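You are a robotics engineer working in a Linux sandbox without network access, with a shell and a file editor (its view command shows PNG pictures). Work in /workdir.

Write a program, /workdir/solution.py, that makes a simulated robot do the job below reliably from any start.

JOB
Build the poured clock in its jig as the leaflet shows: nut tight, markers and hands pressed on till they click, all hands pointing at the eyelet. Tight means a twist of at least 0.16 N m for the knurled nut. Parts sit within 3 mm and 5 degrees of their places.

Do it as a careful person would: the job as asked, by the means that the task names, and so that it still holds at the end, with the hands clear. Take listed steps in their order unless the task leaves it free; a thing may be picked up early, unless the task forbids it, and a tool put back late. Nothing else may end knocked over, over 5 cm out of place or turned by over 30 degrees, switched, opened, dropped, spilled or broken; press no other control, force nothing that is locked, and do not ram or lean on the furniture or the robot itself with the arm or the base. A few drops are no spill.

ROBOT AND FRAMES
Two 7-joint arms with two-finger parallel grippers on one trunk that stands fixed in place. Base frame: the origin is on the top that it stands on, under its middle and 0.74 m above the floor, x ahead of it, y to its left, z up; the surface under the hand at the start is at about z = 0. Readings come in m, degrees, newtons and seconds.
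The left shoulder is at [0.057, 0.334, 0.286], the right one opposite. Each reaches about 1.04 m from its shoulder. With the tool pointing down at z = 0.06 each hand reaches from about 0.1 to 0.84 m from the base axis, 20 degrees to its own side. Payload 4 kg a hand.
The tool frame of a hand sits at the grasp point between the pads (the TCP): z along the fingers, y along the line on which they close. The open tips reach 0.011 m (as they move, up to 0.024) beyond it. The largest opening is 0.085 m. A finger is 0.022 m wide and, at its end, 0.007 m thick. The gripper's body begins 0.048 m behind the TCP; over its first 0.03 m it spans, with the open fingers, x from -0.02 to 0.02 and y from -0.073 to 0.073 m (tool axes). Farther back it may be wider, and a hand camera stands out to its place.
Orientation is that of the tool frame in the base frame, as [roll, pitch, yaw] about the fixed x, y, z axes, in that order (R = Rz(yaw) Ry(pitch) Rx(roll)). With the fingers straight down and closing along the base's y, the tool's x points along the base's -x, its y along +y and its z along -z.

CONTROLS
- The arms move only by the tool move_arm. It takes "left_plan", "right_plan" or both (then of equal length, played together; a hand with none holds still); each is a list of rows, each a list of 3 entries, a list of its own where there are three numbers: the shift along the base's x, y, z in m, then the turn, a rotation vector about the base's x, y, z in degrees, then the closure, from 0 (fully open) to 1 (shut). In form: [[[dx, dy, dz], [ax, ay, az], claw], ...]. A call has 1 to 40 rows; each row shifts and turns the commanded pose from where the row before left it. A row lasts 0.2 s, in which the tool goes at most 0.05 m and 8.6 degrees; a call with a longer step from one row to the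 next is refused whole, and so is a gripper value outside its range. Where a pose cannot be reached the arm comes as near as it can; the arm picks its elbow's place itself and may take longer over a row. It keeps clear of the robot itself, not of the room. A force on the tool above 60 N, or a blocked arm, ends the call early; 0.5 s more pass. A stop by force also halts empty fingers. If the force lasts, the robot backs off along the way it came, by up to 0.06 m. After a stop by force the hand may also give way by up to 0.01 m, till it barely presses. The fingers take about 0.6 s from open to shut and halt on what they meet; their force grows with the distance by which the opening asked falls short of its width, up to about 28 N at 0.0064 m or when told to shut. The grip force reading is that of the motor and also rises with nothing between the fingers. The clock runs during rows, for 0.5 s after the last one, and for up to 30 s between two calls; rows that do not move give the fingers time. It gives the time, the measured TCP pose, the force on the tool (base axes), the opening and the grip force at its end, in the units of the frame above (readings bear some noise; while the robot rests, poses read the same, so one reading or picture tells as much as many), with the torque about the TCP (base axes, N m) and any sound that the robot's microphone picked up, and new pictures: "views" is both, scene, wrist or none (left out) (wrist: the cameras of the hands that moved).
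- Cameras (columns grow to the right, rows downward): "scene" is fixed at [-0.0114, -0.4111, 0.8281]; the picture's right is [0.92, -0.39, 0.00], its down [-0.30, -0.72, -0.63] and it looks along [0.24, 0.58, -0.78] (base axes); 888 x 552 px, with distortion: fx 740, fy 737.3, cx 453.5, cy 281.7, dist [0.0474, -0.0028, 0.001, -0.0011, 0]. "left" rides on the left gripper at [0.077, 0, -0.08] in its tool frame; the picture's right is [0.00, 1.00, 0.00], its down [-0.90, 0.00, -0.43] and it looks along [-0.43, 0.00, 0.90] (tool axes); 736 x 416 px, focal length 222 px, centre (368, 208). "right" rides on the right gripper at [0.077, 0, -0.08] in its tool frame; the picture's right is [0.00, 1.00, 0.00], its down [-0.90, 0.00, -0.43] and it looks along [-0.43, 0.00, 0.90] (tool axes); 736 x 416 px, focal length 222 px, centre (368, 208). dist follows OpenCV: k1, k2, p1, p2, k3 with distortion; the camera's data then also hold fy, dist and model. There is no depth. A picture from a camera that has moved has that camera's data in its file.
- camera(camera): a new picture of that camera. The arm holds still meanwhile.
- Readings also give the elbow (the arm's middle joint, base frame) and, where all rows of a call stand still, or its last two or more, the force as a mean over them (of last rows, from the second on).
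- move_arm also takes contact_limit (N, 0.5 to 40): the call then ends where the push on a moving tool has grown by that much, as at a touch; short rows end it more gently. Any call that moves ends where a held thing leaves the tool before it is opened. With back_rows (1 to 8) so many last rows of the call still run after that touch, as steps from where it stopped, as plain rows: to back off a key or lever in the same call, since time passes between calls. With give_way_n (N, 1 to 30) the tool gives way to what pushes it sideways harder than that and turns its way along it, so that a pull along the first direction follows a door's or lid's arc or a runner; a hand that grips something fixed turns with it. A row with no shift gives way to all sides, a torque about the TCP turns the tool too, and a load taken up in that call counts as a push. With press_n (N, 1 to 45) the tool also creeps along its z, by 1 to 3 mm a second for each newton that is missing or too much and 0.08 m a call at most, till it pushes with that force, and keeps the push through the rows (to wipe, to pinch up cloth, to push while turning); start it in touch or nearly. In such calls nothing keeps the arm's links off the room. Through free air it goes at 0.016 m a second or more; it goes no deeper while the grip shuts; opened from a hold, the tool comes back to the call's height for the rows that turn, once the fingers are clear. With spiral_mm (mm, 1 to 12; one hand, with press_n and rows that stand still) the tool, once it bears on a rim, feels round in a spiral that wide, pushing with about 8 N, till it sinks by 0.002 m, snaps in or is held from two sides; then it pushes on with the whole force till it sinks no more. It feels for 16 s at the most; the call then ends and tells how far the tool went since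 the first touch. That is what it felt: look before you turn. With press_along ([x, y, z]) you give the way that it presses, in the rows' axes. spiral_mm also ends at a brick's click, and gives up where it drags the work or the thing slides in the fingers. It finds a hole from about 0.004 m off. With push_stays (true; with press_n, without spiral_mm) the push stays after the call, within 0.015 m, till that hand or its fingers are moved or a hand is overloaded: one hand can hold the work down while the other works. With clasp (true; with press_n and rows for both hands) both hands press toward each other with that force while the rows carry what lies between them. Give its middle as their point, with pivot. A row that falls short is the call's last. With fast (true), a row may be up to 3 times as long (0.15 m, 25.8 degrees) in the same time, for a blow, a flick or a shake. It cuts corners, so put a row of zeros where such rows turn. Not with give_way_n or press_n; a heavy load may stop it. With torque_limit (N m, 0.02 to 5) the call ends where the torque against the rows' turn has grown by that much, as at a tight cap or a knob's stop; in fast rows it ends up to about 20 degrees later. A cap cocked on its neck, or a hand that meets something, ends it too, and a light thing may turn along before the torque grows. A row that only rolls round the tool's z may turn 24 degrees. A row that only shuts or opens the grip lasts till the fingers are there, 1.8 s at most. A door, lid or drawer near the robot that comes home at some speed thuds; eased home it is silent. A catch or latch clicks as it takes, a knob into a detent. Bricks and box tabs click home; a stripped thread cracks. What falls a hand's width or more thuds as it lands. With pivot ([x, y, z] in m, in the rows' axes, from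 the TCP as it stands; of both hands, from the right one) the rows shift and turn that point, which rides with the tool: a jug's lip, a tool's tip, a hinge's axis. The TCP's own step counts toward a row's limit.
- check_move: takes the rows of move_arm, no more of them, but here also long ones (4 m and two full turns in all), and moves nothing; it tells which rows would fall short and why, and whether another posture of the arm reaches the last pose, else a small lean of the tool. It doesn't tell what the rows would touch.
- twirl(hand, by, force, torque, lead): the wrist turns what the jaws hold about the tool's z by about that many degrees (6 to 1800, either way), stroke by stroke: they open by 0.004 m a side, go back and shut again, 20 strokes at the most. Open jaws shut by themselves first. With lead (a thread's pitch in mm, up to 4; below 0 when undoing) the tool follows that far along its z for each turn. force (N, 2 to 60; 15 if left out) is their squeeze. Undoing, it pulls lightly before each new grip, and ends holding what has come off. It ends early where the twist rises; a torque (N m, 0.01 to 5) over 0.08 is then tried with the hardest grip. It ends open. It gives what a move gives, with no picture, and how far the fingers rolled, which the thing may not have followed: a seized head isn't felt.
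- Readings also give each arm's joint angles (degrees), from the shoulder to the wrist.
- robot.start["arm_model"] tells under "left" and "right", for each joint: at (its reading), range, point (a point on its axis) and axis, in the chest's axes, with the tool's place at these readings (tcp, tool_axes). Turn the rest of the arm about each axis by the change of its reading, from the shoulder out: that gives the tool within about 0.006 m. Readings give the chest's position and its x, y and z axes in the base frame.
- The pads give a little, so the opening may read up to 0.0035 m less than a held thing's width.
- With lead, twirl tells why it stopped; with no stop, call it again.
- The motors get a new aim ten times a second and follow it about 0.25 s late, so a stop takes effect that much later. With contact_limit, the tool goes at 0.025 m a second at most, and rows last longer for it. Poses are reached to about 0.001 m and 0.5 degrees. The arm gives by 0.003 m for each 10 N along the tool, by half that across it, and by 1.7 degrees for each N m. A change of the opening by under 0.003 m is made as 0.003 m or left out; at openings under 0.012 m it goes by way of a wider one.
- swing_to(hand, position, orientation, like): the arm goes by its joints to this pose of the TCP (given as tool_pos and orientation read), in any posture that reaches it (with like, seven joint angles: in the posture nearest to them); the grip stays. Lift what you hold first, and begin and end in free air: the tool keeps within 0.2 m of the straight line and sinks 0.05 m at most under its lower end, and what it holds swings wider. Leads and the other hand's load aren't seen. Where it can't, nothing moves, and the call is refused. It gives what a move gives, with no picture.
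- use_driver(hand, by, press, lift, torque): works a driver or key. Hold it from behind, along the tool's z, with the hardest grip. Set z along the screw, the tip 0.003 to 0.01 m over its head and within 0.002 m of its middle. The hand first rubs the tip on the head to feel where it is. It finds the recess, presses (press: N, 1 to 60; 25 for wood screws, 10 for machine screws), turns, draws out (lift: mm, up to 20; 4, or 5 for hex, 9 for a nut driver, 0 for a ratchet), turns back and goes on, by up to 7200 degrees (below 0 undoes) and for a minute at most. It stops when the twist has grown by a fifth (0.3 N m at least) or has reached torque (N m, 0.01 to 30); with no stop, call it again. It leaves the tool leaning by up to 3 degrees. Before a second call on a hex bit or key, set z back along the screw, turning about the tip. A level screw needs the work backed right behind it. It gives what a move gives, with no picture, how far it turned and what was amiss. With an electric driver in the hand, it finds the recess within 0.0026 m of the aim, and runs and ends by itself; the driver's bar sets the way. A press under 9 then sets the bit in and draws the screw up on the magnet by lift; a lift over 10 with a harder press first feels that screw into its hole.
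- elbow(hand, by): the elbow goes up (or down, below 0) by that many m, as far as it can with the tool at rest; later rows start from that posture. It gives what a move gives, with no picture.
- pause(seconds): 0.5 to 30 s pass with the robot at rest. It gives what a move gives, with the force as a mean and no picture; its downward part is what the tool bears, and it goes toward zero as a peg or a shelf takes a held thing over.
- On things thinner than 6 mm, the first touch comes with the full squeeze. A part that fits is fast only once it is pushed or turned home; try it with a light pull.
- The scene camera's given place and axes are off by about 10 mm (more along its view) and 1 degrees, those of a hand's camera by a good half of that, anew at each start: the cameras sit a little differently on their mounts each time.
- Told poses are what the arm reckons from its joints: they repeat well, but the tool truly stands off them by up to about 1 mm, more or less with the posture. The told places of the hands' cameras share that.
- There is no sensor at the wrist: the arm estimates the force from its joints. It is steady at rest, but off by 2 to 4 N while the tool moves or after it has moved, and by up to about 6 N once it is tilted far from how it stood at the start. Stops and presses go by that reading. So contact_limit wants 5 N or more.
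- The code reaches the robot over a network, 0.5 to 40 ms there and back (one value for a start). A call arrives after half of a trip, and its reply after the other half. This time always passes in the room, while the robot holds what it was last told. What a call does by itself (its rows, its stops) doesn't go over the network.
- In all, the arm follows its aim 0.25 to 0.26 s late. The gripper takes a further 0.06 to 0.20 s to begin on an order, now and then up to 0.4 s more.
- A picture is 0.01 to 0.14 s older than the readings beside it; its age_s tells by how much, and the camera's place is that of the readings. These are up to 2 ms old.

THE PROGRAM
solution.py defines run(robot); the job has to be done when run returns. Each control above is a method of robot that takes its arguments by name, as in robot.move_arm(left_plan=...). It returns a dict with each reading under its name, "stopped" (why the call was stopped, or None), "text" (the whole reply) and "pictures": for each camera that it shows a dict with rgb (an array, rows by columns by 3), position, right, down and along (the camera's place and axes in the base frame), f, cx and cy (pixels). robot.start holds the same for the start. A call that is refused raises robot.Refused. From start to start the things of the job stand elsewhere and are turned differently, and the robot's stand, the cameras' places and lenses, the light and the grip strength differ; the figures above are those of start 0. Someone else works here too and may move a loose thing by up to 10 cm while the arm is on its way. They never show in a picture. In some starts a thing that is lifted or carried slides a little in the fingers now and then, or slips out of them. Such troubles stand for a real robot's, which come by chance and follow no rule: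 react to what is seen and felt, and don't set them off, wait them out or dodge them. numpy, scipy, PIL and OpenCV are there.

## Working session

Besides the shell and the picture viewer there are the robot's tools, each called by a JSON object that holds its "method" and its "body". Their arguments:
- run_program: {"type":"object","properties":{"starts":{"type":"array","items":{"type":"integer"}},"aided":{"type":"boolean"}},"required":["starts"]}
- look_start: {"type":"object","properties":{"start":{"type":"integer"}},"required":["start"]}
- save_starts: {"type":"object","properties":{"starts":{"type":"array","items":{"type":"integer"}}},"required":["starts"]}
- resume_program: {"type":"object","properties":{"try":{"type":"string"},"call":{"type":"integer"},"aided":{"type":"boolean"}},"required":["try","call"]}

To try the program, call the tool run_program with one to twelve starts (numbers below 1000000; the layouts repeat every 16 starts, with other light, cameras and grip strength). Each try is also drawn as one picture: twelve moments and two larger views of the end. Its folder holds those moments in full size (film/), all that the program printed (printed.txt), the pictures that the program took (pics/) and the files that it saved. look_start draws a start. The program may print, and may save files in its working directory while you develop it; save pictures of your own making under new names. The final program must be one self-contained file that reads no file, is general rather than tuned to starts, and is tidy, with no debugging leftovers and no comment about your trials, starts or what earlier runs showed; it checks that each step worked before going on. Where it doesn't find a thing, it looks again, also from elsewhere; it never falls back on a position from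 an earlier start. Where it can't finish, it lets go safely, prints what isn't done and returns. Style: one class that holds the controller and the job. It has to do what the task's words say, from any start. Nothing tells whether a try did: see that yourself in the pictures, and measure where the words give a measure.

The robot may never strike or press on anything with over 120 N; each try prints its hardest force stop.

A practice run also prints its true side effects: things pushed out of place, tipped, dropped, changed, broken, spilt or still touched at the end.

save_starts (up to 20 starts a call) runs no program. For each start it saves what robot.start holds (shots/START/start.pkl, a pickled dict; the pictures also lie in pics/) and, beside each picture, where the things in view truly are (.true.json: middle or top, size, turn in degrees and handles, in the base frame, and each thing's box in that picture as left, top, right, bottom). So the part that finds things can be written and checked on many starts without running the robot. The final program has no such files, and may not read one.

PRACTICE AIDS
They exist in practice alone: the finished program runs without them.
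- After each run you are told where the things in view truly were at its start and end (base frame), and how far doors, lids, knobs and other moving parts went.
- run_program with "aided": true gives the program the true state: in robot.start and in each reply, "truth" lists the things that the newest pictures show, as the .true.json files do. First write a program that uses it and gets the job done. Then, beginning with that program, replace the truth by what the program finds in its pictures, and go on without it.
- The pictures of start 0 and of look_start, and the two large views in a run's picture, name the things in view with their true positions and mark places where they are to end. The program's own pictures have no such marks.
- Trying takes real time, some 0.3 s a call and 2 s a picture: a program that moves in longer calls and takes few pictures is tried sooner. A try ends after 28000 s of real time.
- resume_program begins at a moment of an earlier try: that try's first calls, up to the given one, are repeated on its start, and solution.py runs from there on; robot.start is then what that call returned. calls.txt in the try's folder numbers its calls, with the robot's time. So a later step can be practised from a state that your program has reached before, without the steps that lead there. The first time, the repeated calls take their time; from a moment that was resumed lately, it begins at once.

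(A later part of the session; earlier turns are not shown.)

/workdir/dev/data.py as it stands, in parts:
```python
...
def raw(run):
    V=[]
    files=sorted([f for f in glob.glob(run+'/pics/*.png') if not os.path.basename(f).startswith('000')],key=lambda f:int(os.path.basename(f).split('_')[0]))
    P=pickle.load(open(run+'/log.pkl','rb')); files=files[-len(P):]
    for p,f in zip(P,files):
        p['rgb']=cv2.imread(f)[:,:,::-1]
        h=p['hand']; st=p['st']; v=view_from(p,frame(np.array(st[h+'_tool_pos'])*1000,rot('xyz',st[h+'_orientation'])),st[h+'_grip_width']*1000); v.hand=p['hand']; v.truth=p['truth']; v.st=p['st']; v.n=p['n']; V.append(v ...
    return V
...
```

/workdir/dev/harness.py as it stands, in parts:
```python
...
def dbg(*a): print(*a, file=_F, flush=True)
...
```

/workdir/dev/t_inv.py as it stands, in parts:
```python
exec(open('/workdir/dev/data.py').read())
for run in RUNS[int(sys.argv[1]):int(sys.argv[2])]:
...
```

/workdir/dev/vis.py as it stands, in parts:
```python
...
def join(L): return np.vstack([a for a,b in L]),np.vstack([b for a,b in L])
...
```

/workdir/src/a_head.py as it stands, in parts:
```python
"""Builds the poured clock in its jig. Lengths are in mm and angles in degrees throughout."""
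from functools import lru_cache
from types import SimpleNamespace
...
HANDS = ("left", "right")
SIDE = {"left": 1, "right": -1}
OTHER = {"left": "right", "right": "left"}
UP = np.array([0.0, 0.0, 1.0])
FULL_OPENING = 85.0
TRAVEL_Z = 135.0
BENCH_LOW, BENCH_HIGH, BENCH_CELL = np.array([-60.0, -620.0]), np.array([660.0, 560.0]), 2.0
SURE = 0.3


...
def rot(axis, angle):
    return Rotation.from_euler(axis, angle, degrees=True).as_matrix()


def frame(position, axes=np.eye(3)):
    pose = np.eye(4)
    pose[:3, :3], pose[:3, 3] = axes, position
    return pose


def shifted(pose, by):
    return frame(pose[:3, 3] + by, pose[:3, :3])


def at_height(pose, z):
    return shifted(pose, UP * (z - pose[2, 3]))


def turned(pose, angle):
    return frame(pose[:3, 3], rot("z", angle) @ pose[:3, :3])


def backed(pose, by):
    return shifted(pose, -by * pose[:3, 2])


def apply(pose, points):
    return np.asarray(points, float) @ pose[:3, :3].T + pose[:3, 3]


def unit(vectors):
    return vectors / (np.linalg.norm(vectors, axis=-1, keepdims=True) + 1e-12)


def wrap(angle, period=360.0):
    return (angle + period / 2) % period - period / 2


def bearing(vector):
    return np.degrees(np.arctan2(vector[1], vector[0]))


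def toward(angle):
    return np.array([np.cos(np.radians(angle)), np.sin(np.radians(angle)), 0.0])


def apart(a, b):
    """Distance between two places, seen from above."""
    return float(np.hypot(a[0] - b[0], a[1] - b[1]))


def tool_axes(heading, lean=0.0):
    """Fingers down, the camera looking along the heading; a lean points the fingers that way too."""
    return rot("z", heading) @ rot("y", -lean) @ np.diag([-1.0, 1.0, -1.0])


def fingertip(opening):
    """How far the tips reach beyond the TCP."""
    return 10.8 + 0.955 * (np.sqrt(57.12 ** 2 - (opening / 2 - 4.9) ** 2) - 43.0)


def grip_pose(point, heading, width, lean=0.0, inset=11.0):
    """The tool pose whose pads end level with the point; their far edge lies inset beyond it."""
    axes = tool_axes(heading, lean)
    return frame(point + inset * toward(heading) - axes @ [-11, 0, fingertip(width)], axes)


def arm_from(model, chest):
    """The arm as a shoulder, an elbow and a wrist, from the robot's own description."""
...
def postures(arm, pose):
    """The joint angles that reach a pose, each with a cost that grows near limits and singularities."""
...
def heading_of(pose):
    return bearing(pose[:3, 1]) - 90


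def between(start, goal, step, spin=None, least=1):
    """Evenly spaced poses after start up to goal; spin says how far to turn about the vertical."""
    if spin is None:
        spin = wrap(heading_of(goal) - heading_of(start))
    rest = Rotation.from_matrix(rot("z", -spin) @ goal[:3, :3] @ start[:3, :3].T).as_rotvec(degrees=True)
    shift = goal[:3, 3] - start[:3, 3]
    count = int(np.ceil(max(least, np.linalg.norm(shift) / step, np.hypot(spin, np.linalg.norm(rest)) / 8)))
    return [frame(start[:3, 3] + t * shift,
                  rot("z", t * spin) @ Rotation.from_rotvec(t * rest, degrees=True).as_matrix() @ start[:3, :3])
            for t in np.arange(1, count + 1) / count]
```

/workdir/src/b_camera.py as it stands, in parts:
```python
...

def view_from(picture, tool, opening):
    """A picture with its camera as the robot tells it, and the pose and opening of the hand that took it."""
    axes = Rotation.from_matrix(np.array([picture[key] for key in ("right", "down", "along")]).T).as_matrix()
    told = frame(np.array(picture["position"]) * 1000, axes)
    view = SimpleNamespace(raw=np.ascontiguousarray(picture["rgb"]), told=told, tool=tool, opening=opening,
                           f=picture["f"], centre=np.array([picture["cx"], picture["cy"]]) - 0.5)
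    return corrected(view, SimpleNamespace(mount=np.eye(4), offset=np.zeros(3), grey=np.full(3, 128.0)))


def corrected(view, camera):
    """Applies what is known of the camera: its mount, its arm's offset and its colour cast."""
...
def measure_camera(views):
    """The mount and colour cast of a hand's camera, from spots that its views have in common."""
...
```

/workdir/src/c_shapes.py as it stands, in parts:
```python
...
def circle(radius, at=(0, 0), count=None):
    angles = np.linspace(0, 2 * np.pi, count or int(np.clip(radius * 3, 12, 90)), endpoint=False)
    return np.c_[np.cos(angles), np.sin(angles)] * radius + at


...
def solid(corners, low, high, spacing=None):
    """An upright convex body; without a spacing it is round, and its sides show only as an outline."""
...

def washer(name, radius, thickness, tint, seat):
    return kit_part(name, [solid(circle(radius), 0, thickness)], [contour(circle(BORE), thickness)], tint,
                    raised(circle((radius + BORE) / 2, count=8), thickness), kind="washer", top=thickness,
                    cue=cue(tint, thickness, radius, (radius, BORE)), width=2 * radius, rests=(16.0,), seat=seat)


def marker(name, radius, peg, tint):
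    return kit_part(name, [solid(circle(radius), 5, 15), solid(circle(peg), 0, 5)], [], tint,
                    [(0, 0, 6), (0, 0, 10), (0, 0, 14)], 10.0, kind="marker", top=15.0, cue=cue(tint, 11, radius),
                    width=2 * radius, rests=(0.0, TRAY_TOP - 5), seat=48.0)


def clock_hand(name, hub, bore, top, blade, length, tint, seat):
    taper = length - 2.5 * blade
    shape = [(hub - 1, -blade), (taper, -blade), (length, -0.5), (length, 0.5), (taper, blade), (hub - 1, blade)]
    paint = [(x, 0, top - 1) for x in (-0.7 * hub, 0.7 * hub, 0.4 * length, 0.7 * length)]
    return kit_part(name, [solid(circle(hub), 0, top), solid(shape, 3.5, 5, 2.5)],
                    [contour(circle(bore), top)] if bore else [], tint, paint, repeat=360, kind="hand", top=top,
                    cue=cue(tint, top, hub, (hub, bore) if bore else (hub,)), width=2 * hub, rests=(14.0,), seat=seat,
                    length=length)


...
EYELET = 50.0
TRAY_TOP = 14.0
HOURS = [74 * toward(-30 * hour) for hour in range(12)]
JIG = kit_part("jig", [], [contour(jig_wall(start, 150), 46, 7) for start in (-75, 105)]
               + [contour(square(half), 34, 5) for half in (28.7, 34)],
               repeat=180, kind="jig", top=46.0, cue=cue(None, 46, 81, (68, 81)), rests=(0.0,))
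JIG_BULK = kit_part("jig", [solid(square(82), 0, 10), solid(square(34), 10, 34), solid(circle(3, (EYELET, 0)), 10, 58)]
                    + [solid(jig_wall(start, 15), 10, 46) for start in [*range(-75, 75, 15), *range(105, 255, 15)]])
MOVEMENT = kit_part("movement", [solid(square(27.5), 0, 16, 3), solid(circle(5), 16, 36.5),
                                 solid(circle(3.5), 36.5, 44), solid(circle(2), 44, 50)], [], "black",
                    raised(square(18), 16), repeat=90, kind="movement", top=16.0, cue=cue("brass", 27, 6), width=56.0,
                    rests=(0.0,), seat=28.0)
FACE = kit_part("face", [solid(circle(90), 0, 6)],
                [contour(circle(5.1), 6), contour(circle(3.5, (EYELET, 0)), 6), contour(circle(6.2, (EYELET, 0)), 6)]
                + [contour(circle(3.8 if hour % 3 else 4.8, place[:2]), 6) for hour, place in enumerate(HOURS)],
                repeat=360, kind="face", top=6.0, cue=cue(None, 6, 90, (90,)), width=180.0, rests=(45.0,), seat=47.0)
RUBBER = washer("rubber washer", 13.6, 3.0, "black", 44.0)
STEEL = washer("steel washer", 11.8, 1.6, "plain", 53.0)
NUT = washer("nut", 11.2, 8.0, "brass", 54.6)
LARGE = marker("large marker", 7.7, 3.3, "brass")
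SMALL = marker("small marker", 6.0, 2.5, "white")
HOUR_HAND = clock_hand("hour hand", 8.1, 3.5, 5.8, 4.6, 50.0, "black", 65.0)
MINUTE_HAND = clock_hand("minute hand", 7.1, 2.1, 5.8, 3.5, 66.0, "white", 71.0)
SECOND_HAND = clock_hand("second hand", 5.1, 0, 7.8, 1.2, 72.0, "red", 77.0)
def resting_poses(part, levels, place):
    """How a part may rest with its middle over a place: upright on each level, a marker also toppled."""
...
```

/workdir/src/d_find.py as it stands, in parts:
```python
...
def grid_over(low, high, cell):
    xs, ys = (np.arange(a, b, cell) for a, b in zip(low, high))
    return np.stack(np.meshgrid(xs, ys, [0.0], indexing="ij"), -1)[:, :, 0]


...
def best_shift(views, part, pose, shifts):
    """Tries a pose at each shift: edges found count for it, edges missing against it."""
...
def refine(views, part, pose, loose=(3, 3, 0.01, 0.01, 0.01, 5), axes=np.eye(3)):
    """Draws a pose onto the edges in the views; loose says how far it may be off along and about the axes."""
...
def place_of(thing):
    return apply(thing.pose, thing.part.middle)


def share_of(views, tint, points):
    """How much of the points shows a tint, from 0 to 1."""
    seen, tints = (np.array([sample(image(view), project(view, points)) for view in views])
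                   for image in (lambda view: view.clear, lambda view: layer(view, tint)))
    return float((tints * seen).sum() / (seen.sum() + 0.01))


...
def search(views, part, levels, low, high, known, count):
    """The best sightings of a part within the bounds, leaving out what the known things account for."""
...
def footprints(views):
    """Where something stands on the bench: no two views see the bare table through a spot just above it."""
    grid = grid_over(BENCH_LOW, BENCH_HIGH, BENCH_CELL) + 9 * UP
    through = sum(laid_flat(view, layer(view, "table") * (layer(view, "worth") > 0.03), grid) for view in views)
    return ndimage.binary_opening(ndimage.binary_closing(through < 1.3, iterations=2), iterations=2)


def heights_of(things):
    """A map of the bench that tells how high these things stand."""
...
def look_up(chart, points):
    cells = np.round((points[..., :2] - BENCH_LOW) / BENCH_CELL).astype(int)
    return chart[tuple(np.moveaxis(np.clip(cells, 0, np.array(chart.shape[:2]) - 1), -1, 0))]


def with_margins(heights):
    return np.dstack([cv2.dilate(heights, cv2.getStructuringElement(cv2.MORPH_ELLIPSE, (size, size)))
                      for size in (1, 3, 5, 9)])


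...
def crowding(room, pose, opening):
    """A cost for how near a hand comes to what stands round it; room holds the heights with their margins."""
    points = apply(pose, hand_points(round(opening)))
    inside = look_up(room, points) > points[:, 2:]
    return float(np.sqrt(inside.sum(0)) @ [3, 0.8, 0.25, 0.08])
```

```bash
cd /workdir && python - <<'EOF'
s=open('src/c_shapes.py').read()
s=s.replace('def washer(name, radius, thickness, tint, seat):','def washer(name, radius, thickness, tint, seat, tips):')
s=s.replace('width=2 * radius, rests=(16.0,), seat=seat)','width=2 * radius, rests=(16.0,), seat=seat,\n                    tips=tips)')
s=s.replace('rests=(0.0, TRAY_TOP - 5), seat=48.0)','peg=2 * peg, rests=(0.0, TRAY_TOP - 5), seat=48.0, tips=7.5)')
s=s.replace('length=length)','tips=0.5)').replace('rests=(0.0,), seat=28.0)','rests=(0.0,), seat=28.0, tips=8.0)')
s=s.replace('"black", 44.0)','"black", 44.0, -1.5)').replace('"plain", 53.0)','"plain", 53.0, -2.0)').replace('"brass", 54.6)','"brass", 54.6, 1.2)')
s=s.replace("solid(circle(2), 44, 50)]","solid(circle(2), 44, 55)]")
open('src/c_shapes.py','w').write(s)
s=open('src/b_camera.py').read()
s=s.replace("    return corrected(view, SimpleNamespace(mount=np.eye(4), offset=np.zeros(3), grey=np.full(3, 128.0)))","    return corrected(view, camera)")
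s=s.replace("def view_from(picture, tool, opening):","def view_from(picture, camera, tool, opening):")
open('src/b_camera.py','w').write(s)
s=open('dev/data.py').read()
s=s.replace("v=view_from(p,frame","v=view_from(p,SimpleNamespace(mount=np.eye(4),offset=np.zeros(3),grey=np.full(3,128.)),frame")
open('dev/data.py','w').write(s)
EOF
cat > src/e_grasps.py <<'EOF'


# ---------------------------------------------------------------- ways to take hold

def grips_for(thing, rack_heading):
    """Each way to take a thing: its use (mount it, pass it on, or only move it), a cost, a pose and a width."""
    part, pose = thing.part, thing.pose
    if part.kind == "marker":
        return standing_marker_grips(thing) if abs(pose[2, 2]) > 0.7 else lying_marker_grips(thing)
    racked = abs(pose[2, 3] - part.rests[0]) < 1.5
    if part.repeat:
        headings = bearing(pose[:3, 0]) + np.arange(0, 360, min(part.repeat, 180))
    else:
        headings = rack_heading + np.arange(0, 360, 180 if racked else 20)
    point = apply(pose, UP * (part.tips if racked else max(part.tips, 0.3)))
    return [("mount", 0, grip_pose(point, heading, part.width), part.width) for heading in headings]


def standing_marker_grips(thing):
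    part, upright = thing.part, thing.pose[2, 2] > 0
    low = place_of(thing) - UP * (4 if upright else 2.5)
    grips = []
    for heading in range(0, 360, 15):
        for inset in (11, 5, 17):
            cost = abs(inset - 11) / 10
            if upright:
                point = apply(thing.pose, UP * part.tips)
                grips.append(("mount", cost, grip_pose(point, heading, part.width, 0, inset), part.width))
            else:
                point = apply(thing.pose, UP * 4.2)
                grips.append(("pass", cost, grip_pose(point, heading, part.peg, 0, inset), part.peg))
        grips += [("move", 4 - lean / 30, grip_pose(low, heading, part.width, lean, inset), part.width)
                  for lean, inset in ((-20, 7), (-35, 3))]
    return grips


def lying_marker_grips(thing):
    part, along = thing.part, bearing(thing.pose[:3, 2])
    grips = [("pass", 0, grip_pose(apply(thing.pose, UP * 4.2) - 4 * UP, along, part.peg, 0, 0), part.peg)]
    for turn in (0, 90, 180, 270):
        middle, width = (7.5, 15) if turn % 180 else (10, part.width)
        low = apply(thing.pose, UP * middle) - 4 * UP
        grips += [("move", 4 - lean / 30 + abs(inset - 11) / 20 + turn % 180 / 180,
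                   grip_pose(low, along + turn, width, lean, inset), width)
                  for lean, inset in ((0, 11), (0, 4), (0, 18), (-25, 4))]
    return grips


def cradle(angle, flips, squeeze):
    """Both hands' poses in the face's frame, their open fingers' edges against its rim from either side."""
    reach = 11 + np.sqrt((FACE.width / 2) ** 2 - (CRADLE_OPENING / 2) ** 2) - squeeze
    return {hand: grip_pose(SIDE[hand] * reach * toward(angle) - 8 * UP, angle + flip, CRADLE_OPENING)
            for hand, flip in zip(HANDS, flips)}


def on_the_table(thing):
    """The thing's pose with its middle over the origin and its lowest point on the table."""
    lowest = min(apply(thing.pose, body.rims[:, :3])[:, 2].min() for body in thing.part.solids)
    return shifted(thing.pose, -np.r_[place_of(thing)[:2], lowest])
EOF
cat > src/f_robot.py <<'EOF'


# ---------------------------------------------------------------- the robot and its job

CRADLE_OPENING = 50.0
PARKING = {"left": (330, 480, 260), "right": (380, -480, 260)}
SURVEY = {  # the camera's place, then the tool's heading and lean
    "left": [(330, 340, 250, 45, 0), (330, 90, 250, 15, 0), (300, -50, 220, 90, 20), (300, 130, 250, 100, -20),
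             (260, 0, 250, 170, 0), (400, 130, 220, 180, -15), (330, 230, 250, 180, 15), (300, 60, 230, 235, 0),
             (350, 340, 250, 250, 0)],
    "right": [(330, -270, 250, -40, 0), (330, -20, 250, -15, 0), (300, -50, 220, -90, 20), (320, -320, 250, -100, 0),
              (330, -400, 250, -180, 0), (400, -130, 220, -180, -15), (240, -190, 260, -170, 15),
              (240, 40, 250, -180, 0), (300, -100, 240, -235, -20), (320, -370, 250, -250, 0)]}
KIT = [(FACE, 1), (MOVEMENT, 1), (NUT, 1), (RUBBER, 1), (STEEL, 1), (HOUR_HAND, 1), (MINUTE_HAND, 1), (SECOND_HAND, 1),
       (LARGE, 4), (SMALL, 8)]


class ClockBuilder:
    """Finds the kit with the hands' cameras and builds the clock. A mishap raises RuntimeError and is tried again."""

    def __init__(self, robot):
        self.robot = robot
        self.state = robot.start
        chest = np.array(robot.start["chest position"]) * 1000
        self.arms = {hand: arm_from(robot.start["arm_model"][hand], chest) for hand in HANDS}
        self.cameras = {hand: SimpleNamespace(mount=np.eye(4), offset=np.zeros(3), grey=np.full(3, 128.0))
                        for hand in HANDS}
        self.aim = {hand: self.pose(hand) for hand in HANDS}
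        self.opening = {hand: FULL_OPENING for hand in HANDS}
        self.load = {hand: None for hand in HANDS}
        self.clicked = False
        self.loose, self.built = [], []
        self.jig = self.anchor = self.clock = self.clutter = self.leaflet = self.rack_heading = None

    # ------------------------------------------------------------ moving

    def pose(self, hand):
        """The measured tool pose, in the frame that both arms share."""
        position = np.array(self.state[hand + "_tool_pos"]) * 1000 - self.cameras[hand].offset
        return frame(position, rot("xyz", self.state[hand + "_orientation"]))

    def width(self, hand):
        return self.state[hand + "_grip_width"] * 1000

    def plans(self, paths):
        return {hand + "_plan": [[((b[:3, 3] - a[:3, 3]) / 1000).tolist(),
                                  Rotation.from_matrix(b[:3, :3] @ a[:3, :3].T).as_rotvec(degrees=True).tolist(),
                                  1 - self.opening[hand] / FULL_OPENING]
                                 for a, b in zip([self.aim[hand]] + poses, poses)] for hand, poses in paths.items()}

    def follow(self, paths, **options):
        """Takes the hands through their poses, a row each; tells whether they got to the end."""
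        for first in range(0, max(map(len, paths.values())), 40):
            pieces = {hand: poses[first:first + 40] for hand, poses in paths.items()}
            self.state = self.robot.move_arm(**self.plans(pieces), **options)
            self.clicked |= any(line.startswith("heard") and "snap" in line for line in self.state["text"].split("\n"))
            for hand, piece in pieces.items():
                self.aim[hand] = self.pose(hand) if self.state["stopped"] or "press_n" in options else piece[-1]
            if self.state["stopped"]:
                return False
        return True

    def move(self, hand, goal, step=20.0, **options):
        return self.follow({hand: between(self.aim[hand], goal, step)}, **options)

    def set_grip(self, hand, opening):
        self.opening[hand] = opening
        self.follow({hand: [self.aim[hand]]})

    def reachable(self, paths):
        sparse = {hand: poses[::-int(np.ceil(len(poses) / 40))][::-1] for hand, poses in paths.items()}
        return "fall short" not in self.robot.check_move(**self.plans(sparse))["text"]

    def spins(self, hand, goal):
        """Both ways to turn to the goal's heading, first the one that leaves the wrist most room."""
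        arm, start = self.arms[hand], self.aim[hand]
        first, last = (bearing(backed(pose, arm.hand)[:3, 3] - arm.shoulder) for pose in (start, goal))
        short = wrap(heading_of(goal) - heading_of(start))
        roll = self.state[hand + "_joint angles"][6] * arm.signs[6] + wrap(last - first)
        return sorted((short, short - np.copysign(360, short)), key=lambda spin: abs(roll - spin) + 0.3 * abs(spin))

    def route(self, hand, goal, spin):
        """Up, across and down to the goal, keeping the wrist out of the dead zone round the shoulder."""
        arm, start = self.arms[hand], self.aim[hand]
        if apart(start[:3, 3], goal[:3, 3]) < 12 and abs(spin) < 20:
            return between(start, goal, 30, spin) + [goal]
        first, last = (at_height(pose, max(pose[2, 3], TRAVEL_Z)) for pose in (start, goal))
        nearest = min(apart(backed(pose, arm.hand)[:3, 3], arm.shoulder) for pose in (first, last))
        across = []
        for pose in between(first, last, 36, spin):
            out = (backed(pose, arm.hand)[:3, 3] - arm.shoulder) * [1, 1, 0]
            across.append(shifted(pose, unit(out) * max(0, nearest - np.linalg.norm(out))))
        path = between(start, first, 40, least=0)
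        for pose in across:
            path += between((path or [start])[-1], pose, 48, least=0)
        return path + between(last, goal, 30, least=0) + [goal]

    def travel(self, hand, goal, beyond=None):
        """Goes to a pose in free air if a way there, and on to the pose beyond, is in reach."""
        for spin in self.spins(hand, goal):
            path = self.route(hand, goal, spin)
            if self.reachable({hand: path + ([] if beyond is None else between(goal, beyond, 30))}):
                self.arrive(hand, self.follow({hand: path}))
                return True
        return False

    def swing(self, hand, goal):
        """Goes to a pose by the joints, for when the present posture has no way there."""
        self.move(hand, at_height(self.aim[hand], max(self.aim[hand][2, 3], 220)), 40)
        high = at_height(goal, max(goal[2, 3], 220))
        for _, joints in postures(self.arms[hand], high)[:3]:
            try:
                self.state = self.robot.swing_to(
                    hand=hand, position=((high[:3, 3] + self.cameras[hand].offset) / 1000).tolist(), like=joints.tolist(),
                    orientation=Rotation.from_matrix(high[:3, :3]).as_euler("xyz", degrees=True).tolist())
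            except self.robot.Refused:
                continue
            self.aim[hand] = self.pose(hand)
            return True
        return False

    def arrive(self, hand, undisturbed):
        """After a move in free air: trims the aim toward where the tool is, and checks the hand's load."""
        gap = self.pose(hand)[:3, 3] - self.aim[hand][:3, 3]
        self.aim[hand] = self.pose(hand) if np.linalg.norm(gap) > 3 else blend(self.aim[hand], self.pose(hand), 0.4)
        if self.load[hand] and not self.holds(hand):
            raise RuntimeError(f"the {self.load[hand].part.name} left the fingers")
        if not undisturbed:
            raise RuntimeError(f"the {hand} arm was stopped on its way")

    def holds(self, hand):
        return abs(self.width(hand) - self.load[hand].width) < 3.5

    def option(self, hand, pose, lift, opening, room=None, cost=0.0, **facts):
        """A pose to work at, the pose to come from, and a cost for posture, crowding and the way there."""
        hover = backed(pose, lift)
        found = postures(self.arms[hand], pose)
        cost += found[0][0] if found else np.inf
        if found and room is not None:
            cost += crowding(room, pose, opening)
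        cost += abs(wrap(heading_of(pose) - heading_of(self.aim[hand]))) / 300 + self.parked(hand)
        return SimpleNamespace(hand=hand, pose=pose, hover=hover, opening=opening, cost=cost, **facts)

    def go_over_best(self, options, alone=True):
        """Brings a hand over the cheapest option that it can work, and returns that option."""
        options = sorted((option for option in options if option.cost < np.inf), key=lambda option: option.cost)
        options = [option for option in options[:10] if option.cost < options[0].cost + 6]
        options.sort(key=lambda option: option.hand != options[0].hand)
        for by_joints in (False, True):
            for option in options[:3] if by_joints else options:
                if alone:
                    self.park(OTHER[option.hand])
                if not self.load[option.hand]:
                    self.opening[option.hand] = option.opening
                if (not by_joints or self.swing(option.hand, option.hover)) \
                        and self.travel(option.hand, option.hover, option.pose):
                    return option
        raise RuntimeError("a place is out of reach")

    def parked(self, hand):
        return apart(self.aim[hand][:3, 3], PARKING[hand]) < 20

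    def park(self, hand):
        if not self.parked(hand):
            self.go_over_best([self.option(hand, frame(PARKING[hand], tool_axes(heading)), 0, FULL_OPENING)
                               for heading in range(0, 360, 30)], alone=False)

    def feel_down(self, hand, goal, limit=6.0):
        """Goes on along the tool to just past the goal, or till it meets that force; tells how far short it ends."""
        self.move(hand, backed(goal, -limit / 3), 2.5, contact_limit=limit)
        return float((goal[:3, 3] - self.pose(hand)[:3, 3]) @ goal[:3, 2])

    def back_off(self, hand, by=60.0):
        start = self.aim[hand]
        path = between(start, backed(start, 10), 5) + between(backed(start, 10), backed(start, by), 25)
        self.arrive(hand, self.follow({hand: path}))

    # ------------------------------------------------------------ looking

    def look(self, hand):
        picture = self.robot.camera(camera=hand)["pictures"][hand]
        camera = self.cameras[hand]
        return view_from(picture, camera, shifted(self.pose(hand), camera.offset), self.width(hand))

    def survey(self, hand):
        """Pictures of the hand's side of the bench from all round."""
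        self.park(OTHER[hand])
        self.opening[hand] = FULL_OPENING
        views = []
        for *place, heading, lean in SURVEY[hand]:
            pose = frame(place, tool_axes(heading, lean)) @ frame([-77, 0, 80])
            if self.travel(hand, pose) or (self.swing(hand, pose) and self.travel(hand, pose)):
                views.append(self.look(hand))
        return views

    def look_round(self, place, hands=HANDS, height=140.0):
        """Pictures of a place from up to four sides, by the hand that has it easiest."""
        room = self.room() if self.jig else None

        def options(hand, heading):
            return [self.option(hand, backed(frame(place * [1, 1, 0], tool_axes(heading + turn, lean)), height), 0,
                                FULL_OPENING, room, abs(turn) / 50 + abs(lean) / 15)
                    for turn in (0, -20, 20) for lean in (0, -18, -35)]

        sides = {hand: [options(hand, bearing(self.arms[hand].shoulder - place) + turn) for turn in (-120, -40, 40, 120)]
                 for hand in hands}
        hand = min(hands, key=lambda hand: sum(min(8, *(option.cost for option in side)) for side in sides[hand]))
        roll = self.state[hand + "_joint angles"][6] * self.arms[hand].signs[6]
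        views = []
        for side in sides[hand][::1 if roll > 0 else -1]:
            with suppress(RuntimeError):
                self.go_over_best(side)
                views.append(self.look(hand))
        return views

    def calibrate(self, hand, views):
        """Measures a hand's camera from its views, keeping what is known of the arm's offset."""
        offset = self.cameras[hand].offset
        self.cameras[hand] = measure_camera(views)
        self.cameras[hand].offset = offset
        for view in views:
            corrected(view, self.cameras[hand])

    def take_bearings(self):
        """Measures both cameras, ties both arms to the jig and finds the kit."""
        views, jig = [], None
        for hand in ("right", "left"):
            seen = self.survey(hand)
            if jig is None:
                self.calibrate(hand, seen)
                sightings = search(seen, JIG, [0], BENCH_LOW, BENCH_HIGH, [], 1)
                if not sightings:
                    raise RuntimeError("the jig was not found")
                jig = sightings[0]
            close = self.look_round(place_of(jig), [hand], 150)
            self.calibrate(hand, seen + close)
            found = identify(close, JIG, [jig.pose, shifted(jig.pose, 2 * UP)], loose=(3, 3, 3, 0.01, 0.01, 5))
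            if hand == "right":
                ways = [at_height(turned(found.pose, turn), 0) for turn in (0, 180)]
                jig.pose = max(ways, key=lambda pose: share_of(close, "plain", apply(pose, [[EYELET, 0, 56]])))
            offset = place_of(found) - place_of(jig)
            self.cameras[hand].offset += offset
            self.aim[hand] = shifted(self.aim[hand], -offset)
            views += [corrected(view, self.cameras[hand]) for view in seen + close]
        self.jig, self.anchor, self.clock = jig, jig, jig.pose
        self.built = [SimpleNamespace(part=JIG_BULK, pose=jig.pose)]
        spots = np.vstack([camera.spots for camera in self.cameras.values()])
        tall = spots[(spots[:, 2] > 60) & (spots[:, 0] > place_of(jig)[0] + 100)]
        self.leaflet = np.median(tall[:, 0] - LEAFLET_SLOPE * tall[:, 2]) if len(tall) else BENCH_HIGH[0]
        self.take_stock(views)

    def take_stock(self, views):
        """Finds the loose parts, and maps what else stands on the bench."""
        self.loose = []
        for part, count in KIT:
            self.loose += search(views, part, part.rests, BENCH_LOW, (self.leaflet - 10, BENCH_HIGH[1]),
                                 self.built + self.loose, count)
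        self.clutter = footprints(views) & (ndimage.maximum_filter(heights_of(
            [thing for thing in self.loose if thing.part.kind in ("marker", "movement")]), 3) == 0)
        racked = [place_of(thing) for thing in self.loose if thing.part.kind == "washer"]
        self.rack_heading = bearing(racked[0] - racked[1]) + 90 if len(racked) > 1 else 0.0

    def room(self, thing=None, ahead=False):
        """How high things stand round a loose thing; ahead counts the face as already in the jig."""
        others = [other for other in self.loose + self.built if other is not thing]
        if ahead:
            others.append(SimpleNamespace(part=FACE, pose=at_height(self.clock, FACE.seat)))
        heights = heights_of(others)
        if thing is None or on_the_table(thing)[2, 3] > thing.pose[2, 3] - 4:
            heights = np.maximum(heights, CLUTTER_HEIGHT * self.clutter)
        ahead_of_leaflet = BENCH_LOW[0] + BENCH_CELL * np.arange(len(heights)) - self.leaflet + 15
        return with_margins(np.maximum(heights, ahead_of_leaflet[:, None] / LEAFLET_SLOPE).astype(np.float32))

    def seek(self, part, near=None):
        """Looks for a part that is not where it was: round its last place, then over the whole bench."""
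        levels = sorted({0.0, *part.rests})
        high = np.array([self.leaflet - 10, BENCH_HIGH[1]])
        known = self.loose + self.built
        found = []
        if near is not None:
            found = search(self.look_round(near), part, levels, np.maximum(near[:2] - 140, BENCH_LOW),
                           np.minimum(near[:2] + 140, high), known, 1)
        if not found:
            found = search(self.survey("left") + self.survey("right"), part, levels, BENCH_LOW, high, known, 1)
        if not found:
            raise RuntimeError(f"a {part.name} was not found")
        self.loose += found
        return found[0]

    def forget(self, thing):
        self.loose = [other for other in self.loose if other is not thing]

    def confirm(self, thing, view):
        """The thing as a close view shows it, or None if it is not there as believed."""
        seen = identify([view], thing.part, [thing.pose])
        if seen.quality < SURE or apart(place_of(seen), place_of(thing)) > 4:
            return None
        if thing.part.kind == "marker":
            views = [view] + thing.views[:2]
            rival = identify(views, thing.part, resting_poses(thing.part, thing.part.rests, place_of(seen)))
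            differs = rival.pose[:3, 2] @ seen.pose[:3, 2] < 0.8 or abs(rival.pose[2, 3] - seen.pose[2, 3]) > 4
            if differs and rival.gain > refine(views, thing.part, seen.pose).gain + 3:
                return None
        return seen

    def load_seen(self, hand, view):
        """The held part as the hand's camera shows it."""
        tool, load = self.pose(hand), self.load[hand]
        shifts = np.outer(np.arange(-8, 8.1, 0.5), tool[:3, 0])
        turns = np.arange(-12, 13, 2) if load.part.kind == "hand" else [0]
        _, pose = max((best_shift([view], load.part, turned(tool @ load.grip, turn), shifts) for turn in turns),
                      key=lambda item: item[0])
        return refine([view], load.part, pose, (3, 0.1, 0.01, 0.01, 0.01, 3), tool[:3, :3])

    # ------------------------------------------------------------ handling

    def grasps(self, thing, ahead=False):
        room, slack = self.room(thing, ahead), 20 if thing.part is MOVEMENT else 9
        return [self.option(hand, pose, 60, width + slack, room, cost, use=use, width=width)
                for use, cost, pose, width in grips_for(thing, self.rack_heading) for hand in HANDS]

    def pick(self, thing):
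        """Takes hold of a thing after a close look at it, and lifts it; returns the grasp."""
        for _ in range(4):
            grasp = self.go_over_best(self.grasps(thing))
            seen = self.confirm(thing, self.look(grasp.hand))
            if seen:
                break
            self.forget(thing)
            thing = self.seek(thing.part, place_of(thing))
        else:
            raise RuntimeError(f"a {thing.part.name} is not where it was seen")
        hand, part = grasp.hand, thing.part
        goal = seen.pose @ np.linalg.inv(thing.pose) @ grasp.pose
        thing.pose = seen.pose
        self.move(hand, backed(goal, 22))
        if not self.move(hand, goal, 4, contact_limit=6):
            if np.linalg.norm(self.pose(hand)[:3, 3] - goal[:3, 3]) > 2.5:
                raise RuntimeError(f"the fingers met something beside the {part.name}")
            self.move(hand, backed(self.aim[hand], 0.6))
        grip = np.linalg.inv(self.pose(hand)) @ seen.pose
        grip[1, 3] -= apply(grip, UP * 7.5 if part.kind == "marker" else np.zeros(3))[1]
        self.set_grip(hand, part.width - 4 if part is RUBBER else 0)
        if abs(self.width(hand) - grasp.width) > 2.5:
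            self.set_grip(hand, grasp.opening)
            raise RuntimeError(f"the fingers missed the {part.name}")
        self.forget(thing)
        self.load[hand] = SimpleNamespace(part=part, grip=grip, width=self.width(hand), rest=on_the_table(thing))
        self.back_off(hand)
        return grasp

    def release(self, hand):
        """Lets go and backs off; returns the part where it was left."""
        load = self.load[hand]
        left = SimpleNamespace(part=load.part, pose=self.pose(hand) @ load.grip, views=[])
        self.load[hand] = None
        self.set_grip(hand, load.width + 9)
        self.back_off(hand)
        return left

    def set_down(self, hand):
        """Puts the load on a free spot of the table that is easy to reach; returns it as a loose thing."""
        load, room = self.load[hand], self.room(ahead=True)
        free = ndimage.distance_transform_edt(room[..., 0] < 5) * BENCH_CELL
        needed = 20 + max(np.linalg.norm(body.corners, axis=1).max() for body in load.part.solids)

        def bother(spot):
            return (sum(max(0, abs(apart(spot, self.arms[arm].shoulder) - 470) - 160) for arm in (hand, "right")) / 15
                    + apart(spot, self.aim[hand][:3, 3]) / 200 - min(look_up(free, spot), needed + 25) / 12)

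        spots = grid_over((120, -500), (self.leaflet - 70, 400), 20).reshape(-1, 3)
        spots = sorted(spots[look_up(free, spots) > needed], key=bother)[:8]
        rests = [frame(spot, rot("z", turn)) @ load.rest for spot in spots for turn in range(0, 360, 30)]
        choice = self.go_over_best([self.option(hand, rest @ np.linalg.inv(load.grip), 40, load.width + 9, room,
                                                bother(rest[:3, 3]), rest=rest) for rest in rests])
        self.move(hand, shifted(choice.pose, 8 * UP))
        self.move(hand, shifted(choice.pose, -3 * UP), 2, contact_limit=5)
        thing = self.release(hand)
        thing.pose = choice.rest
        self.loose.append(thing)
        return thing

    def hand_over(self, giver):
        """The other hand takes the marker, held by its peg, by the head; returns that hand."""
        taker, load = OTHER[giver], self.load[giver]
        heading, meeting = -90 * SIDE[taker], np.array([400, self.clock[1, 3] + 140, 200])
        taking = frame(meeting, tool_axes(heading, 90) @ rot("z", 180)) @ frame(UP * -fingertip(load.part.width))
        grip = frame(UP * (fingertip(load.part.width) + load.part.tips), rot("x", 180))
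        givings = [taking @ grip @ frame(np.zeros(3), rot("z", turn)) @ np.linalg.inv(load.grip)
                   for turn in range(0, 360, 2)]
        giving = max(givings, key=lambda pose: pose[2, 0] - pose[2, 2])
        self.go_over_best([self.option(giver, giving, 0, 0)])
        self.go_over_best([self.option(taker, taking, 50, 34)], alone=False)
        taking = self.pose(giver) @ np.linalg.inv(giving) @ taking
        self.move(taker, backed(taking, 15))
        if not self.move(taker, taking, 3, contact_limit=6):
            self.move(taker, backed(self.aim[taker], 2))
        self.set_grip(taker, 0)
        if abs(self.width(taker) - load.part.width) > 2.5:
            self.set_grip(taker, 34)
            raise RuntimeError(f"the {taker} hand missed the {load.part.name}")
        self.load[taker] = SimpleNamespace(part=load.part, grip=grip, width=self.width(taker), rest=np.eye(4))
        self.release(giver)
        return taker

    def rearrange(self, grasp):
        """Stands or lays a marker that was taken in a grip unfit for mounting where it is easier to take."""
        return self.set_down(self.hand_over(grasp.hand) if grasp.use == "pass" else grasp.hand)

    def fetch(self, part):
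        """Returns the hand that holds such a part, gripped fit for mounting."""
        for _ in range(5):
            things = [thing for thing in self.loose if thing.part is part] or [self.seek(part)]
            grasp = self.pick(min(things, key=lambda thing: apart(place_of(thing), self.clock[:3, 3])))
            if grasp.use == "mount":
                return grasp.hand
            self.rearrange(grasp)
        raise RuntimeError(f"no good grip on a {part.name}")

    def recover(self):
        """After a mishap: frees the hands, sets down what they hold and looks for what they lost."""
        lost = []
        for hand in HANDS:
            if self.load[hand] and not self.holds(hand):
                lost.append((self.load[hand].part, self.pose(hand)[:3, 3]))
                self.load[hand] = None
            self.aim[hand] = self.pose(hand)
            if not self.parked(hand):
                self.back_off(hand, 50)
        for hand in HANDS:
            if self.load[hand]:
                self.set_down(hand)
        for part, near in lost:
            self.seek(part, near)

    def attempt(self, step, *arguments):
        for tries_left in reversed(range(5)):
            try:
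                return step(*arguments)
            except RuntimeError as mishap:
                if not tries_left:
                    raise
                print(f"Trying again: {mishap}.")
                self.recover()

    # ------------------------------------------------------------ the job

    def line_up(self, hand, place, turns, above):
        """Carries the load over its seat and lines it up from one look at both; returns the tool's pose there."""
        load = self.load[hand]
        seats = [self.clock @ frame(place + UP * load.part.seat, rot("z", turn)) for turn in turns]
        room = self.room()
        choice = self.go_over_best([self.option(hand, seat @ np.linalg.inv(load.grip), above - load.part.seat,
                                                load.width + 9, room, seat=seat) for seat in seats])
        view = self.look(hand)
        held, anchor = self.load_seen(hand, view), refine([view], self.anchor.part, self.anchor.pose)
        load.grip = np.linalg.inv(self.pose(hand)) @ held.pose
        return anchor.pose @ np.linalg.inv(self.anchor.pose) @ choice.seat @ np.linalg.inv(load.grip)

    def slip_on(self, hand, goal, first, slack):
        """Lowers the load from the first height to within slack of the goal, trying round about where it catches."""
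        self.move(hand, backed(goal, first), 15)
        for offset in [np.zeros(2), *circle(0.9, count=6), *circle(1.8, count=8)]:
            trial = shifted(goal, np.r_[offset, 0])
            if offset.any():
                self.move(hand, at_height(self.aim[hand], self.aim[hand][2, 3] + 1.5))
                self.move(hand, at_height(trial, self.aim[hand][2, 3]))
            short = self.feel_down(hand, trial)
            if not self.holds(hand):
                break
            if short < slack:
                return trial
        raise RuntimeError(f"the {self.load[hand].part.name} does not go on")

    def check_seated(self, hand, left, tolerance=2.0):
        """Looks at a part that was just let go; it counts as built if it lies at its seat."""
        seen = identify([self.look(hand)], left.part, [at_height(left.pose, left.part.seat)], 2.5)
        if seen.quality < SURE or apart(place_of(seen), self.clock[:3, 3]) > tolerance:
            self.loose.append(left)
            raise RuntimeError(f"the {left.part.name} does not sit right")
        self.built.append(seen)
        return seen

    def tidy_markers(self):
        """Stands all markers upright where they can be taken once the face is in the jig."""
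        for _ in range(30):
            awkward = [thing for thing in self.loose if thing.part.kind == "marker" and not any(
                grasp.use == "mount" and grasp.cost < 4.5 for grasp in self.grasps(thing, ahead=True))]
            if not awkward:
                return
            self.rearrange(self.pick(awkward[0]))

    def mount_movement(self):
        hand = self.fetch(MOVEMENT)
        self.slip_on(hand, self.line_up(hand, np.zeros(3), range(0, 360, 90), 70), 10, 2.5)
        self.anchor = self.check_seated(hand, self.release(hand), 2.5)
        self.clock = frame(place_of(self.anchor) * [1, 1, 0], self.jig.pose[:3, :3])

    def mount_washer(self, part):
        hand = self.fetch(part)
        self.slip_on(hand, self.line_up(hand, np.zeros(3), range(0, 360, 30), 95), 86 - part.seat, 4.5)
        self.check_seated(hand, self.release(hand))

    def carry_face(self, hold, poses, **options):
        return self.follow({hand: [pose @ hold[hand] for pose in poses] for hand in HANDS}, **options)

    def reach_round_face(self, face, seat):
        """Brings both hands over the face's rim in a way that also lets them set it on its seat."""
        room, ways = self.room(face), []
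        for angle in range(0, 360, 10):
            for flips in ((0, 0), (180, 180), (180, 0)):
                options = [self.option(hand, pose @ hold, 60, CRADLE_OPENING, room) for pose in (face.pose, seat)
                           for hand, hold in cradle(angle, flips, -4).items()]
                across = abs(wrap(bearing(options[0].pose[:3, 3] - options[1].pose[:3, 3]) - 90)) / 60
                ways.append((sum(option.cost for option in options) + across ** 2, angle, flips, options[:2]))
        above = [at_height(pose, 100) for pose in (face.pose, seat)]
        carry = [face.pose, *between(*above, 30), seat]
        for cost, angle, flips, options in sorted(ways, key=lambda way: way[0])[:12]:
            if cost == np.inf:
                break
            with suppress(RuntimeError):
                self.go_over_best(options[:1])
                self.go_over_best(options[1:], alone=False)
                if self.reachable({hand: [pose @ hold for pose in carry]
                                   for hand, hold in cradle(angle, flips, 0).items()}):
                    return angle, flips
        raise RuntimeError("the face is out of reach")

    def mount_face(self):
        face = next((thing for thing in self.loose if thing.part is FACE), None) or self.seek(FACE)
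        seat = at_height(self.clock, FACE.seat)
        way = self.reach_round_face(face, seat)
        seen = identify([self.look(hand) for hand in HANDS], FACE, [face.pose])
        if seen.quality < SURE:
            self.forget(face)
            self.seek(FACE, place_of(face))
            raise RuntimeError("the face was not where it had been")
        loose, tight = cradle(*way, -4), cradle(*way, 6)
        self.carry_face(loose, between(at_height(seen.pose, seen.pose[2, 3] + 60), seen.pose, 12))
        for squeeze in (0, 2, 4, 6):
            self.carry_face(cradle(*way, squeeze), [seen.pose])
        lifted, over = at_height(seen.pose, 100), at_height(seat, 100)
        self.carry_face(tight, between(seen.pose, lifted, 7) + between(lifted, over, 18, least=8)
                        + between(over, at_height(over, 88), 6))
        over = at_height(over, 88)
        held = identify([self.look(hand) for hand in HANDS], FACE, [over], loose=(3, 3, 2, 0.5, 0.5, 5))
        if held.quality < SURE:
            raise RuntimeError("the face left the hands")
        self.forget(face)
        correction = np.linalg.inv(held.pose) @ over
        correction = frame(correction[:3, 3], rot("z", bearing(correction[:3, 0])))
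        self.carry_face(tight, [pose @ correction for pose in [over] * 2 + between(over, at_height(seat, 52), 4)])
        self.carry_face(tight, [pose @ correction for pose in between(at_height(seat, 52), at_height(seat, 43), 2)],
                        contact_limit=6)
        self.carry_face(loose, [seat @ correction] * 2 + between(seat, at_height(seat, 110), 15))
        placed = identify([self.look(hand) for hand in HANDS], FACE, [seat], loose=(3, 3, 3, 2, 2, 5))
        if placed.quality < SURE or abs(placed.pose[2, 3] - FACE.seat) > 2 or placed.pose[2, 2] < np.cos(np.radians(2)):
            self.loose.append(placed)
            raise RuntimeError("the face does not sit right")
        self.anchor = refine(placed.views, FACE, seat)
        self.clock = at_height(self.anchor.pose, 0)
        self.built.append(self.anchor)

    def roll(self, hand, angle, sink, step, **options):
        """Turns the tool clockwise about its own axis; tells how far it turned, and whether it got to the end."""
        start, before = self.aim[hand], self.state[hand + "_joint angles"][6]
        count = int(np.ceil(max(1, abs(angle) / step)))
        done = self.follow({hand: [backed(turned(start, -angle * t), -sink * t)
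                                   for t in np.arange(1, count + 1) / count]}, **options)
        return abs(self.state[hand + "_joint angles"][6] - before), done

    def mount_nut(self):
        hand = self.fetch(NUT)
        goal = self.slip_on(hand, self.line_up(hand, np.zeros(3), range(0, 360, 30), 95), 86 - NUT.seat, 8)
        width, nut = self.load[hand].width, SimpleNamespace(part=NUT, pose=at_height(self.clock, NUT.seat))
        self.load[hand] = None
        total, stops = 0.0, 0
        while stops < 2:
            if total > 10 * 360:
                raise RuntimeError("the nut does not get tight")
            roll = self.state[hand + "_joint angles"][6] * self.arms[hand].signs[6]
            stroke = max(30, 120 - roll) if not stops else 70
            went, free = self.roll(hand, stroke, stroke / 360 + (not total), 24 if total < 4.5 * 360 else 12,
                                   torque_limit=0.2)
            total += went
            stops = stops + 1 if not free and total > 3 * 360 else 0
            self.set_grip(hand, width + 9)
            if stops < 2:
                roll = self.state[hand + "_joint angles"][6] * self.arms[hand].signs[6]
                back = 60 if stops else 30 * round((roll + 120) / 30)
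                self.move(hand, frame(goal[:3, 3] + 0.7 * UP, self.aim[hand][:3, :3]))
                self.roll(hand, -back, 0, 24)
                self.set_grip(hand, 0)
                if abs(self.width(hand) - width) > 2.5:
                    raise RuntimeError("the nut left the fingers")
        self.back_off(hand)
        self.built.append(nut)

    def press_home(self, hand, goal):
        """Pushes the load on till it clicks."""
        self.clicked = False
        self.feel_down(hand, goal, 16)
        if not self.clicked:
            self.follow({hand: [self.aim[hand]] * 3}, press_n=20, spiral_mm=2)
        if not self.clicked:
            raise RuntimeError(f"the {self.load[hand].part.name} does not click")

    def mount_marker(self, hour):
        hand = self.fetch(SMALL if hour % 3 else LARGE)
        goal = self.line_up(hand, HOURS[hour], range(0, 360, 20), 72)
        self.press_home(hand, self.slip_on(hand, goal, 8, 3.8))
        self.built.append(self.release(hand))

    def mount_hand(self, part):
        hand = self.fetch(part)
        goal = self.line_up(hand, np.zeros(3), [0], 95)
        self.press_home(hand, self.slip_on(hand, goal, 86 - part.seat, 3.5))
        self.built.append(self.release(hand))

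    def steps(self):
        return ([("finding the kit", self.take_bearings), ("standing the markers up", self.tidy_markers),
                 ("movement", self.mount_movement), ("rubber washer", self.mount_washer, RUBBER),
                 ("face", self.mount_face), ("steel washer", self.mount_washer, STEEL), ("nut", self.mount_nut)]
                + [(f"marker {hour or 12}", self.mount_marker, hour)
                   for hour in sorted(range(12), key=lambda hour: hour % 3 > 0)]
                + [(part.name, self.mount_hand, part) for part in (HOUR_HAND, MINUTE_HAND, SECOND_HAND)])

    def run(self):
        steps = self.steps()
        try:
            while steps:
                self.attempt(*steps[0][1:])
                steps.pop(0)
            print("The clock is built.")
        except RuntimeError as mishap:
            print(f"Gave up: {mishap}. Not done: {', '.join(step[0] for step in steps)}.")
        for hand in HANDS:
            with suppress(RuntimeError):
                self.park(hand)
EOF
python - <<'EOF'
s=open('/workdir/src/a_head.py').read()
s=s.replace("from functools import","from contextlib import suppress\nfrom functools import")
s=s.replace("SURE = 0.3\n","CLUTTER_HEIGHT = 18.0\nLEAFLET_SLOPE = 0.58\nSURE = 0.3\n")
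a=s.index("def between(")
s=s[:a]+'''def blend(start, goal, share):
    turn = Rotation.from_matrix(goal[:3, :3] @ start[:3, :3].T).as_rotvec()
    return frame(start[:3, 3] + share * (goal[:3, 3] - start[:3, 3]),
                 Rotation.from_rotvec(share * turn).as_matrix() @ start[:3, :3])


def between(start, goal, step, spin=None, least=1):
    """Evenly spaced poses after start up to goal; spin says how far to turn about the vertical."""
    if spin is None:
        spin = wrap(heading_of(goal) - heading_of(start))
    unspun = turned(goal, -spin)
    tilt = np.degrees(Rotation.from_matrix(unspun[:3, :3] @ start[:3, :3].T).magnitude())
    distance = np.linalg.norm(goal[:3, 3] - start[:3, 3])
    count = int(np.ceil(max(least, distance / step - 1e-6, np.hypot(spin, tilt) / 8 - 1e-6)))
    return [turned(blend(start, unspun, n / count), spin * n / count) for n in range(1, count + 1)]
'''
open('/workdir/src/a_head.py','w').write(s)
EOF
cat > dev/main.py <<'EOF'

def _wrap(name, after):
    f = getattr(ClockBuilder, name)
    def g(self, *a, **k):
        r = f(self, *a, **k)
        try: after(self, r, *a, **k)
        except Exception: dbg('WRAPERR', _tb.format_exc()[-300:])
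        return r
    setattr(ClockBuilder, name, g)
def _desc(t):
    return '%s %s ax%s yaw%.1f q%.2f' % (t.part.name, place_of(t), np.round(t.pose[:3, 2], 1), bearing(t.pose[:3, 0]), getattr(t, 'quality', 0))
def _true(self, t):
    T = [u for u in self.robot.truth or [] if t.part.name.split()[0] in u['name']]
    if not T: return ''
    u = min(T, key=lambda u: apart(np.array(u['centre']) * 1000, place_of(t)))
    return 'TRUE %s tilt%s yaw%s' % (np.array(u['centre']) * 1000, u['tilt'], u['yaw'])
_wrap('take_stock', lambda s, r, v: [dbg('  * jig', _desc(s.jig), 'leaflet %.0f' % s.leaflet, {h: (c.offset, c.mount[:3, 3]) for h, c in s.cameras.items()})] + [dbg('  * stock', _desc(t)) for t in s.loose])
_wrap('confirm', lambda s, r, t, v: dbg('  * confirm', _desc(t), '->', r and (place_of(r) - place_of(t), round(r.quality, 2)), _true(s, t)))
_wrap('load_seen', lambda s, r, h, v: dbg('  * held', r.part.name, 'd', (np.linalg.inv(s.pose(h)) @ r.pose)[:3, 3] - s.load[h].grip[:3, 3], 'dyaw %.1f q%.2f' % (wrap(bearing(r.pose[:3, 0]) - bearing((s.pose(h) @ s.load[h].grip)[:3, 0])), r.quality), 'at', apply(r.pose, UP * r.part.top / 2), _true(s, r)))
_wrap('feel_down', lambda s, r, h, g, *a: dbg('  * short %.1f' % r, a, s.clicked))
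_wrap('go_over_best', lambda s, r, o, **k: dbg('  * over', r.hand, getattr(r, 'use', ''), r.pose[:3, 3], 'h%.0f lean%.0f cost%.1f' % (heading_of(r.pose), np.degrees(np.arccos(-r.pose[2, 2] * 0.999999)), r.cost)))
_wrap('seek', lambda s, r, *a: dbg('  * seek', _desc(r), _true(s, r)))
_wrap('check_seated', lambda s, r, *a: dbg('  * seated', _desc(r), _true(s, r)))
_wrap('line_up', lambda s, r, *a: dbg('  * lineup shift', (r[:3, 3] - s.aim[a[0]][:3, 3])[:2], 'meas-aim', s.pose(a[0])[:3, 3] - s.aim[a[0]][:3, 3]))
_ident = identify
def identify(views, part, *a, **k):
    r = _ident(views, part, *a, **k)
    if part.kind in ('face', 'jig') and r.quality > 0.25: dbg('  * ident', _desc(r), 'tilt %.1f' % np.degrees(np.arccos(min(1, r.pose[2, 2]))))
    return r
_print = print
def print(*a, **k):
    _print(*a, **k)
    if 'file' not in k: dbg('!!!', *a)
def dev_main(robot):
    import os
    if os.path.exists('/workdir/dev/resume.txt'):
        src, n = open('/workdir/dev/resume.txt').read().split()
        d = _pk.load(open('/workdir/runs/%s/state%s.pkl' % (src, n), 'rb'))
        parts = {(p.name, len(p.solids)): p for p in globals().values() if isinstance(p, SimpleNamespace) and hasattr(p, 'solids')}
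        b = ClockBuilder.__new__(ClockBuilder); b.__dict__.update(d); b.robot = robot
        for t in b.loose + b.built + [b.jig, b.anchor]: t.part = parts[t.part.name, len(t.part.solids)]
        first = int(n)
    else:
        b = ClockBuilder(robot); first = 0
    steps = b.steps()[first:]
    last = int(os.environ.get('LAST', open('/workdir/dev/last.txt').read() if os.path.exists('/workdir/dev/last.txt') else 99))
    def marked(i, name, f):
        def g(*a):
            if g.fresh:
                g.fresh = False
                dbg('==== step %d %s after call %d t=%.0f' % (i, name, robot.n, robot.st.get('time', 0)))
                if i:
                    for t in b.loose + b.built + [b.jig, b.anchor]:
                        for v in getattr(t, 'views', []): v.maps = {}
                    if i in (1, 2, 4, 5, 7, 19): _pk.dump({k: v for k, v in b.__dict__.items() if k != 'robot'}, open('state%d.pkl' % i, 'wb'))
            return f(*a)
        g.fresh = True
        return g
    b.steps = lambda: [(s[0], marked(i + first, s[0], s[1]), *s[2:]) for i, s in enumerate(steps) if i + first <= last]
    b.run()
    _pk.dump(b.cameras, open('cal.pkl', 'wb'))
EOF
cat > mk.sh <<'EOF'
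#!/bin/bash
# dev build; ./mk.sh final -> production
cd /workdir
if [ "$1" = final ]; then cat src/*.py > solution.py; printf '\n\ndef run(robot):\n    ClockBuilder(robot).run()\n' >> solution.py
else cat src/*.py dev/main.py dev/harness.py > solution.py; fi
python -m py_compile solution.py && wc -l solution.py
EOF
chmod +x mk.sh; ./mk.sh
```

```text
1447 solution.py
```

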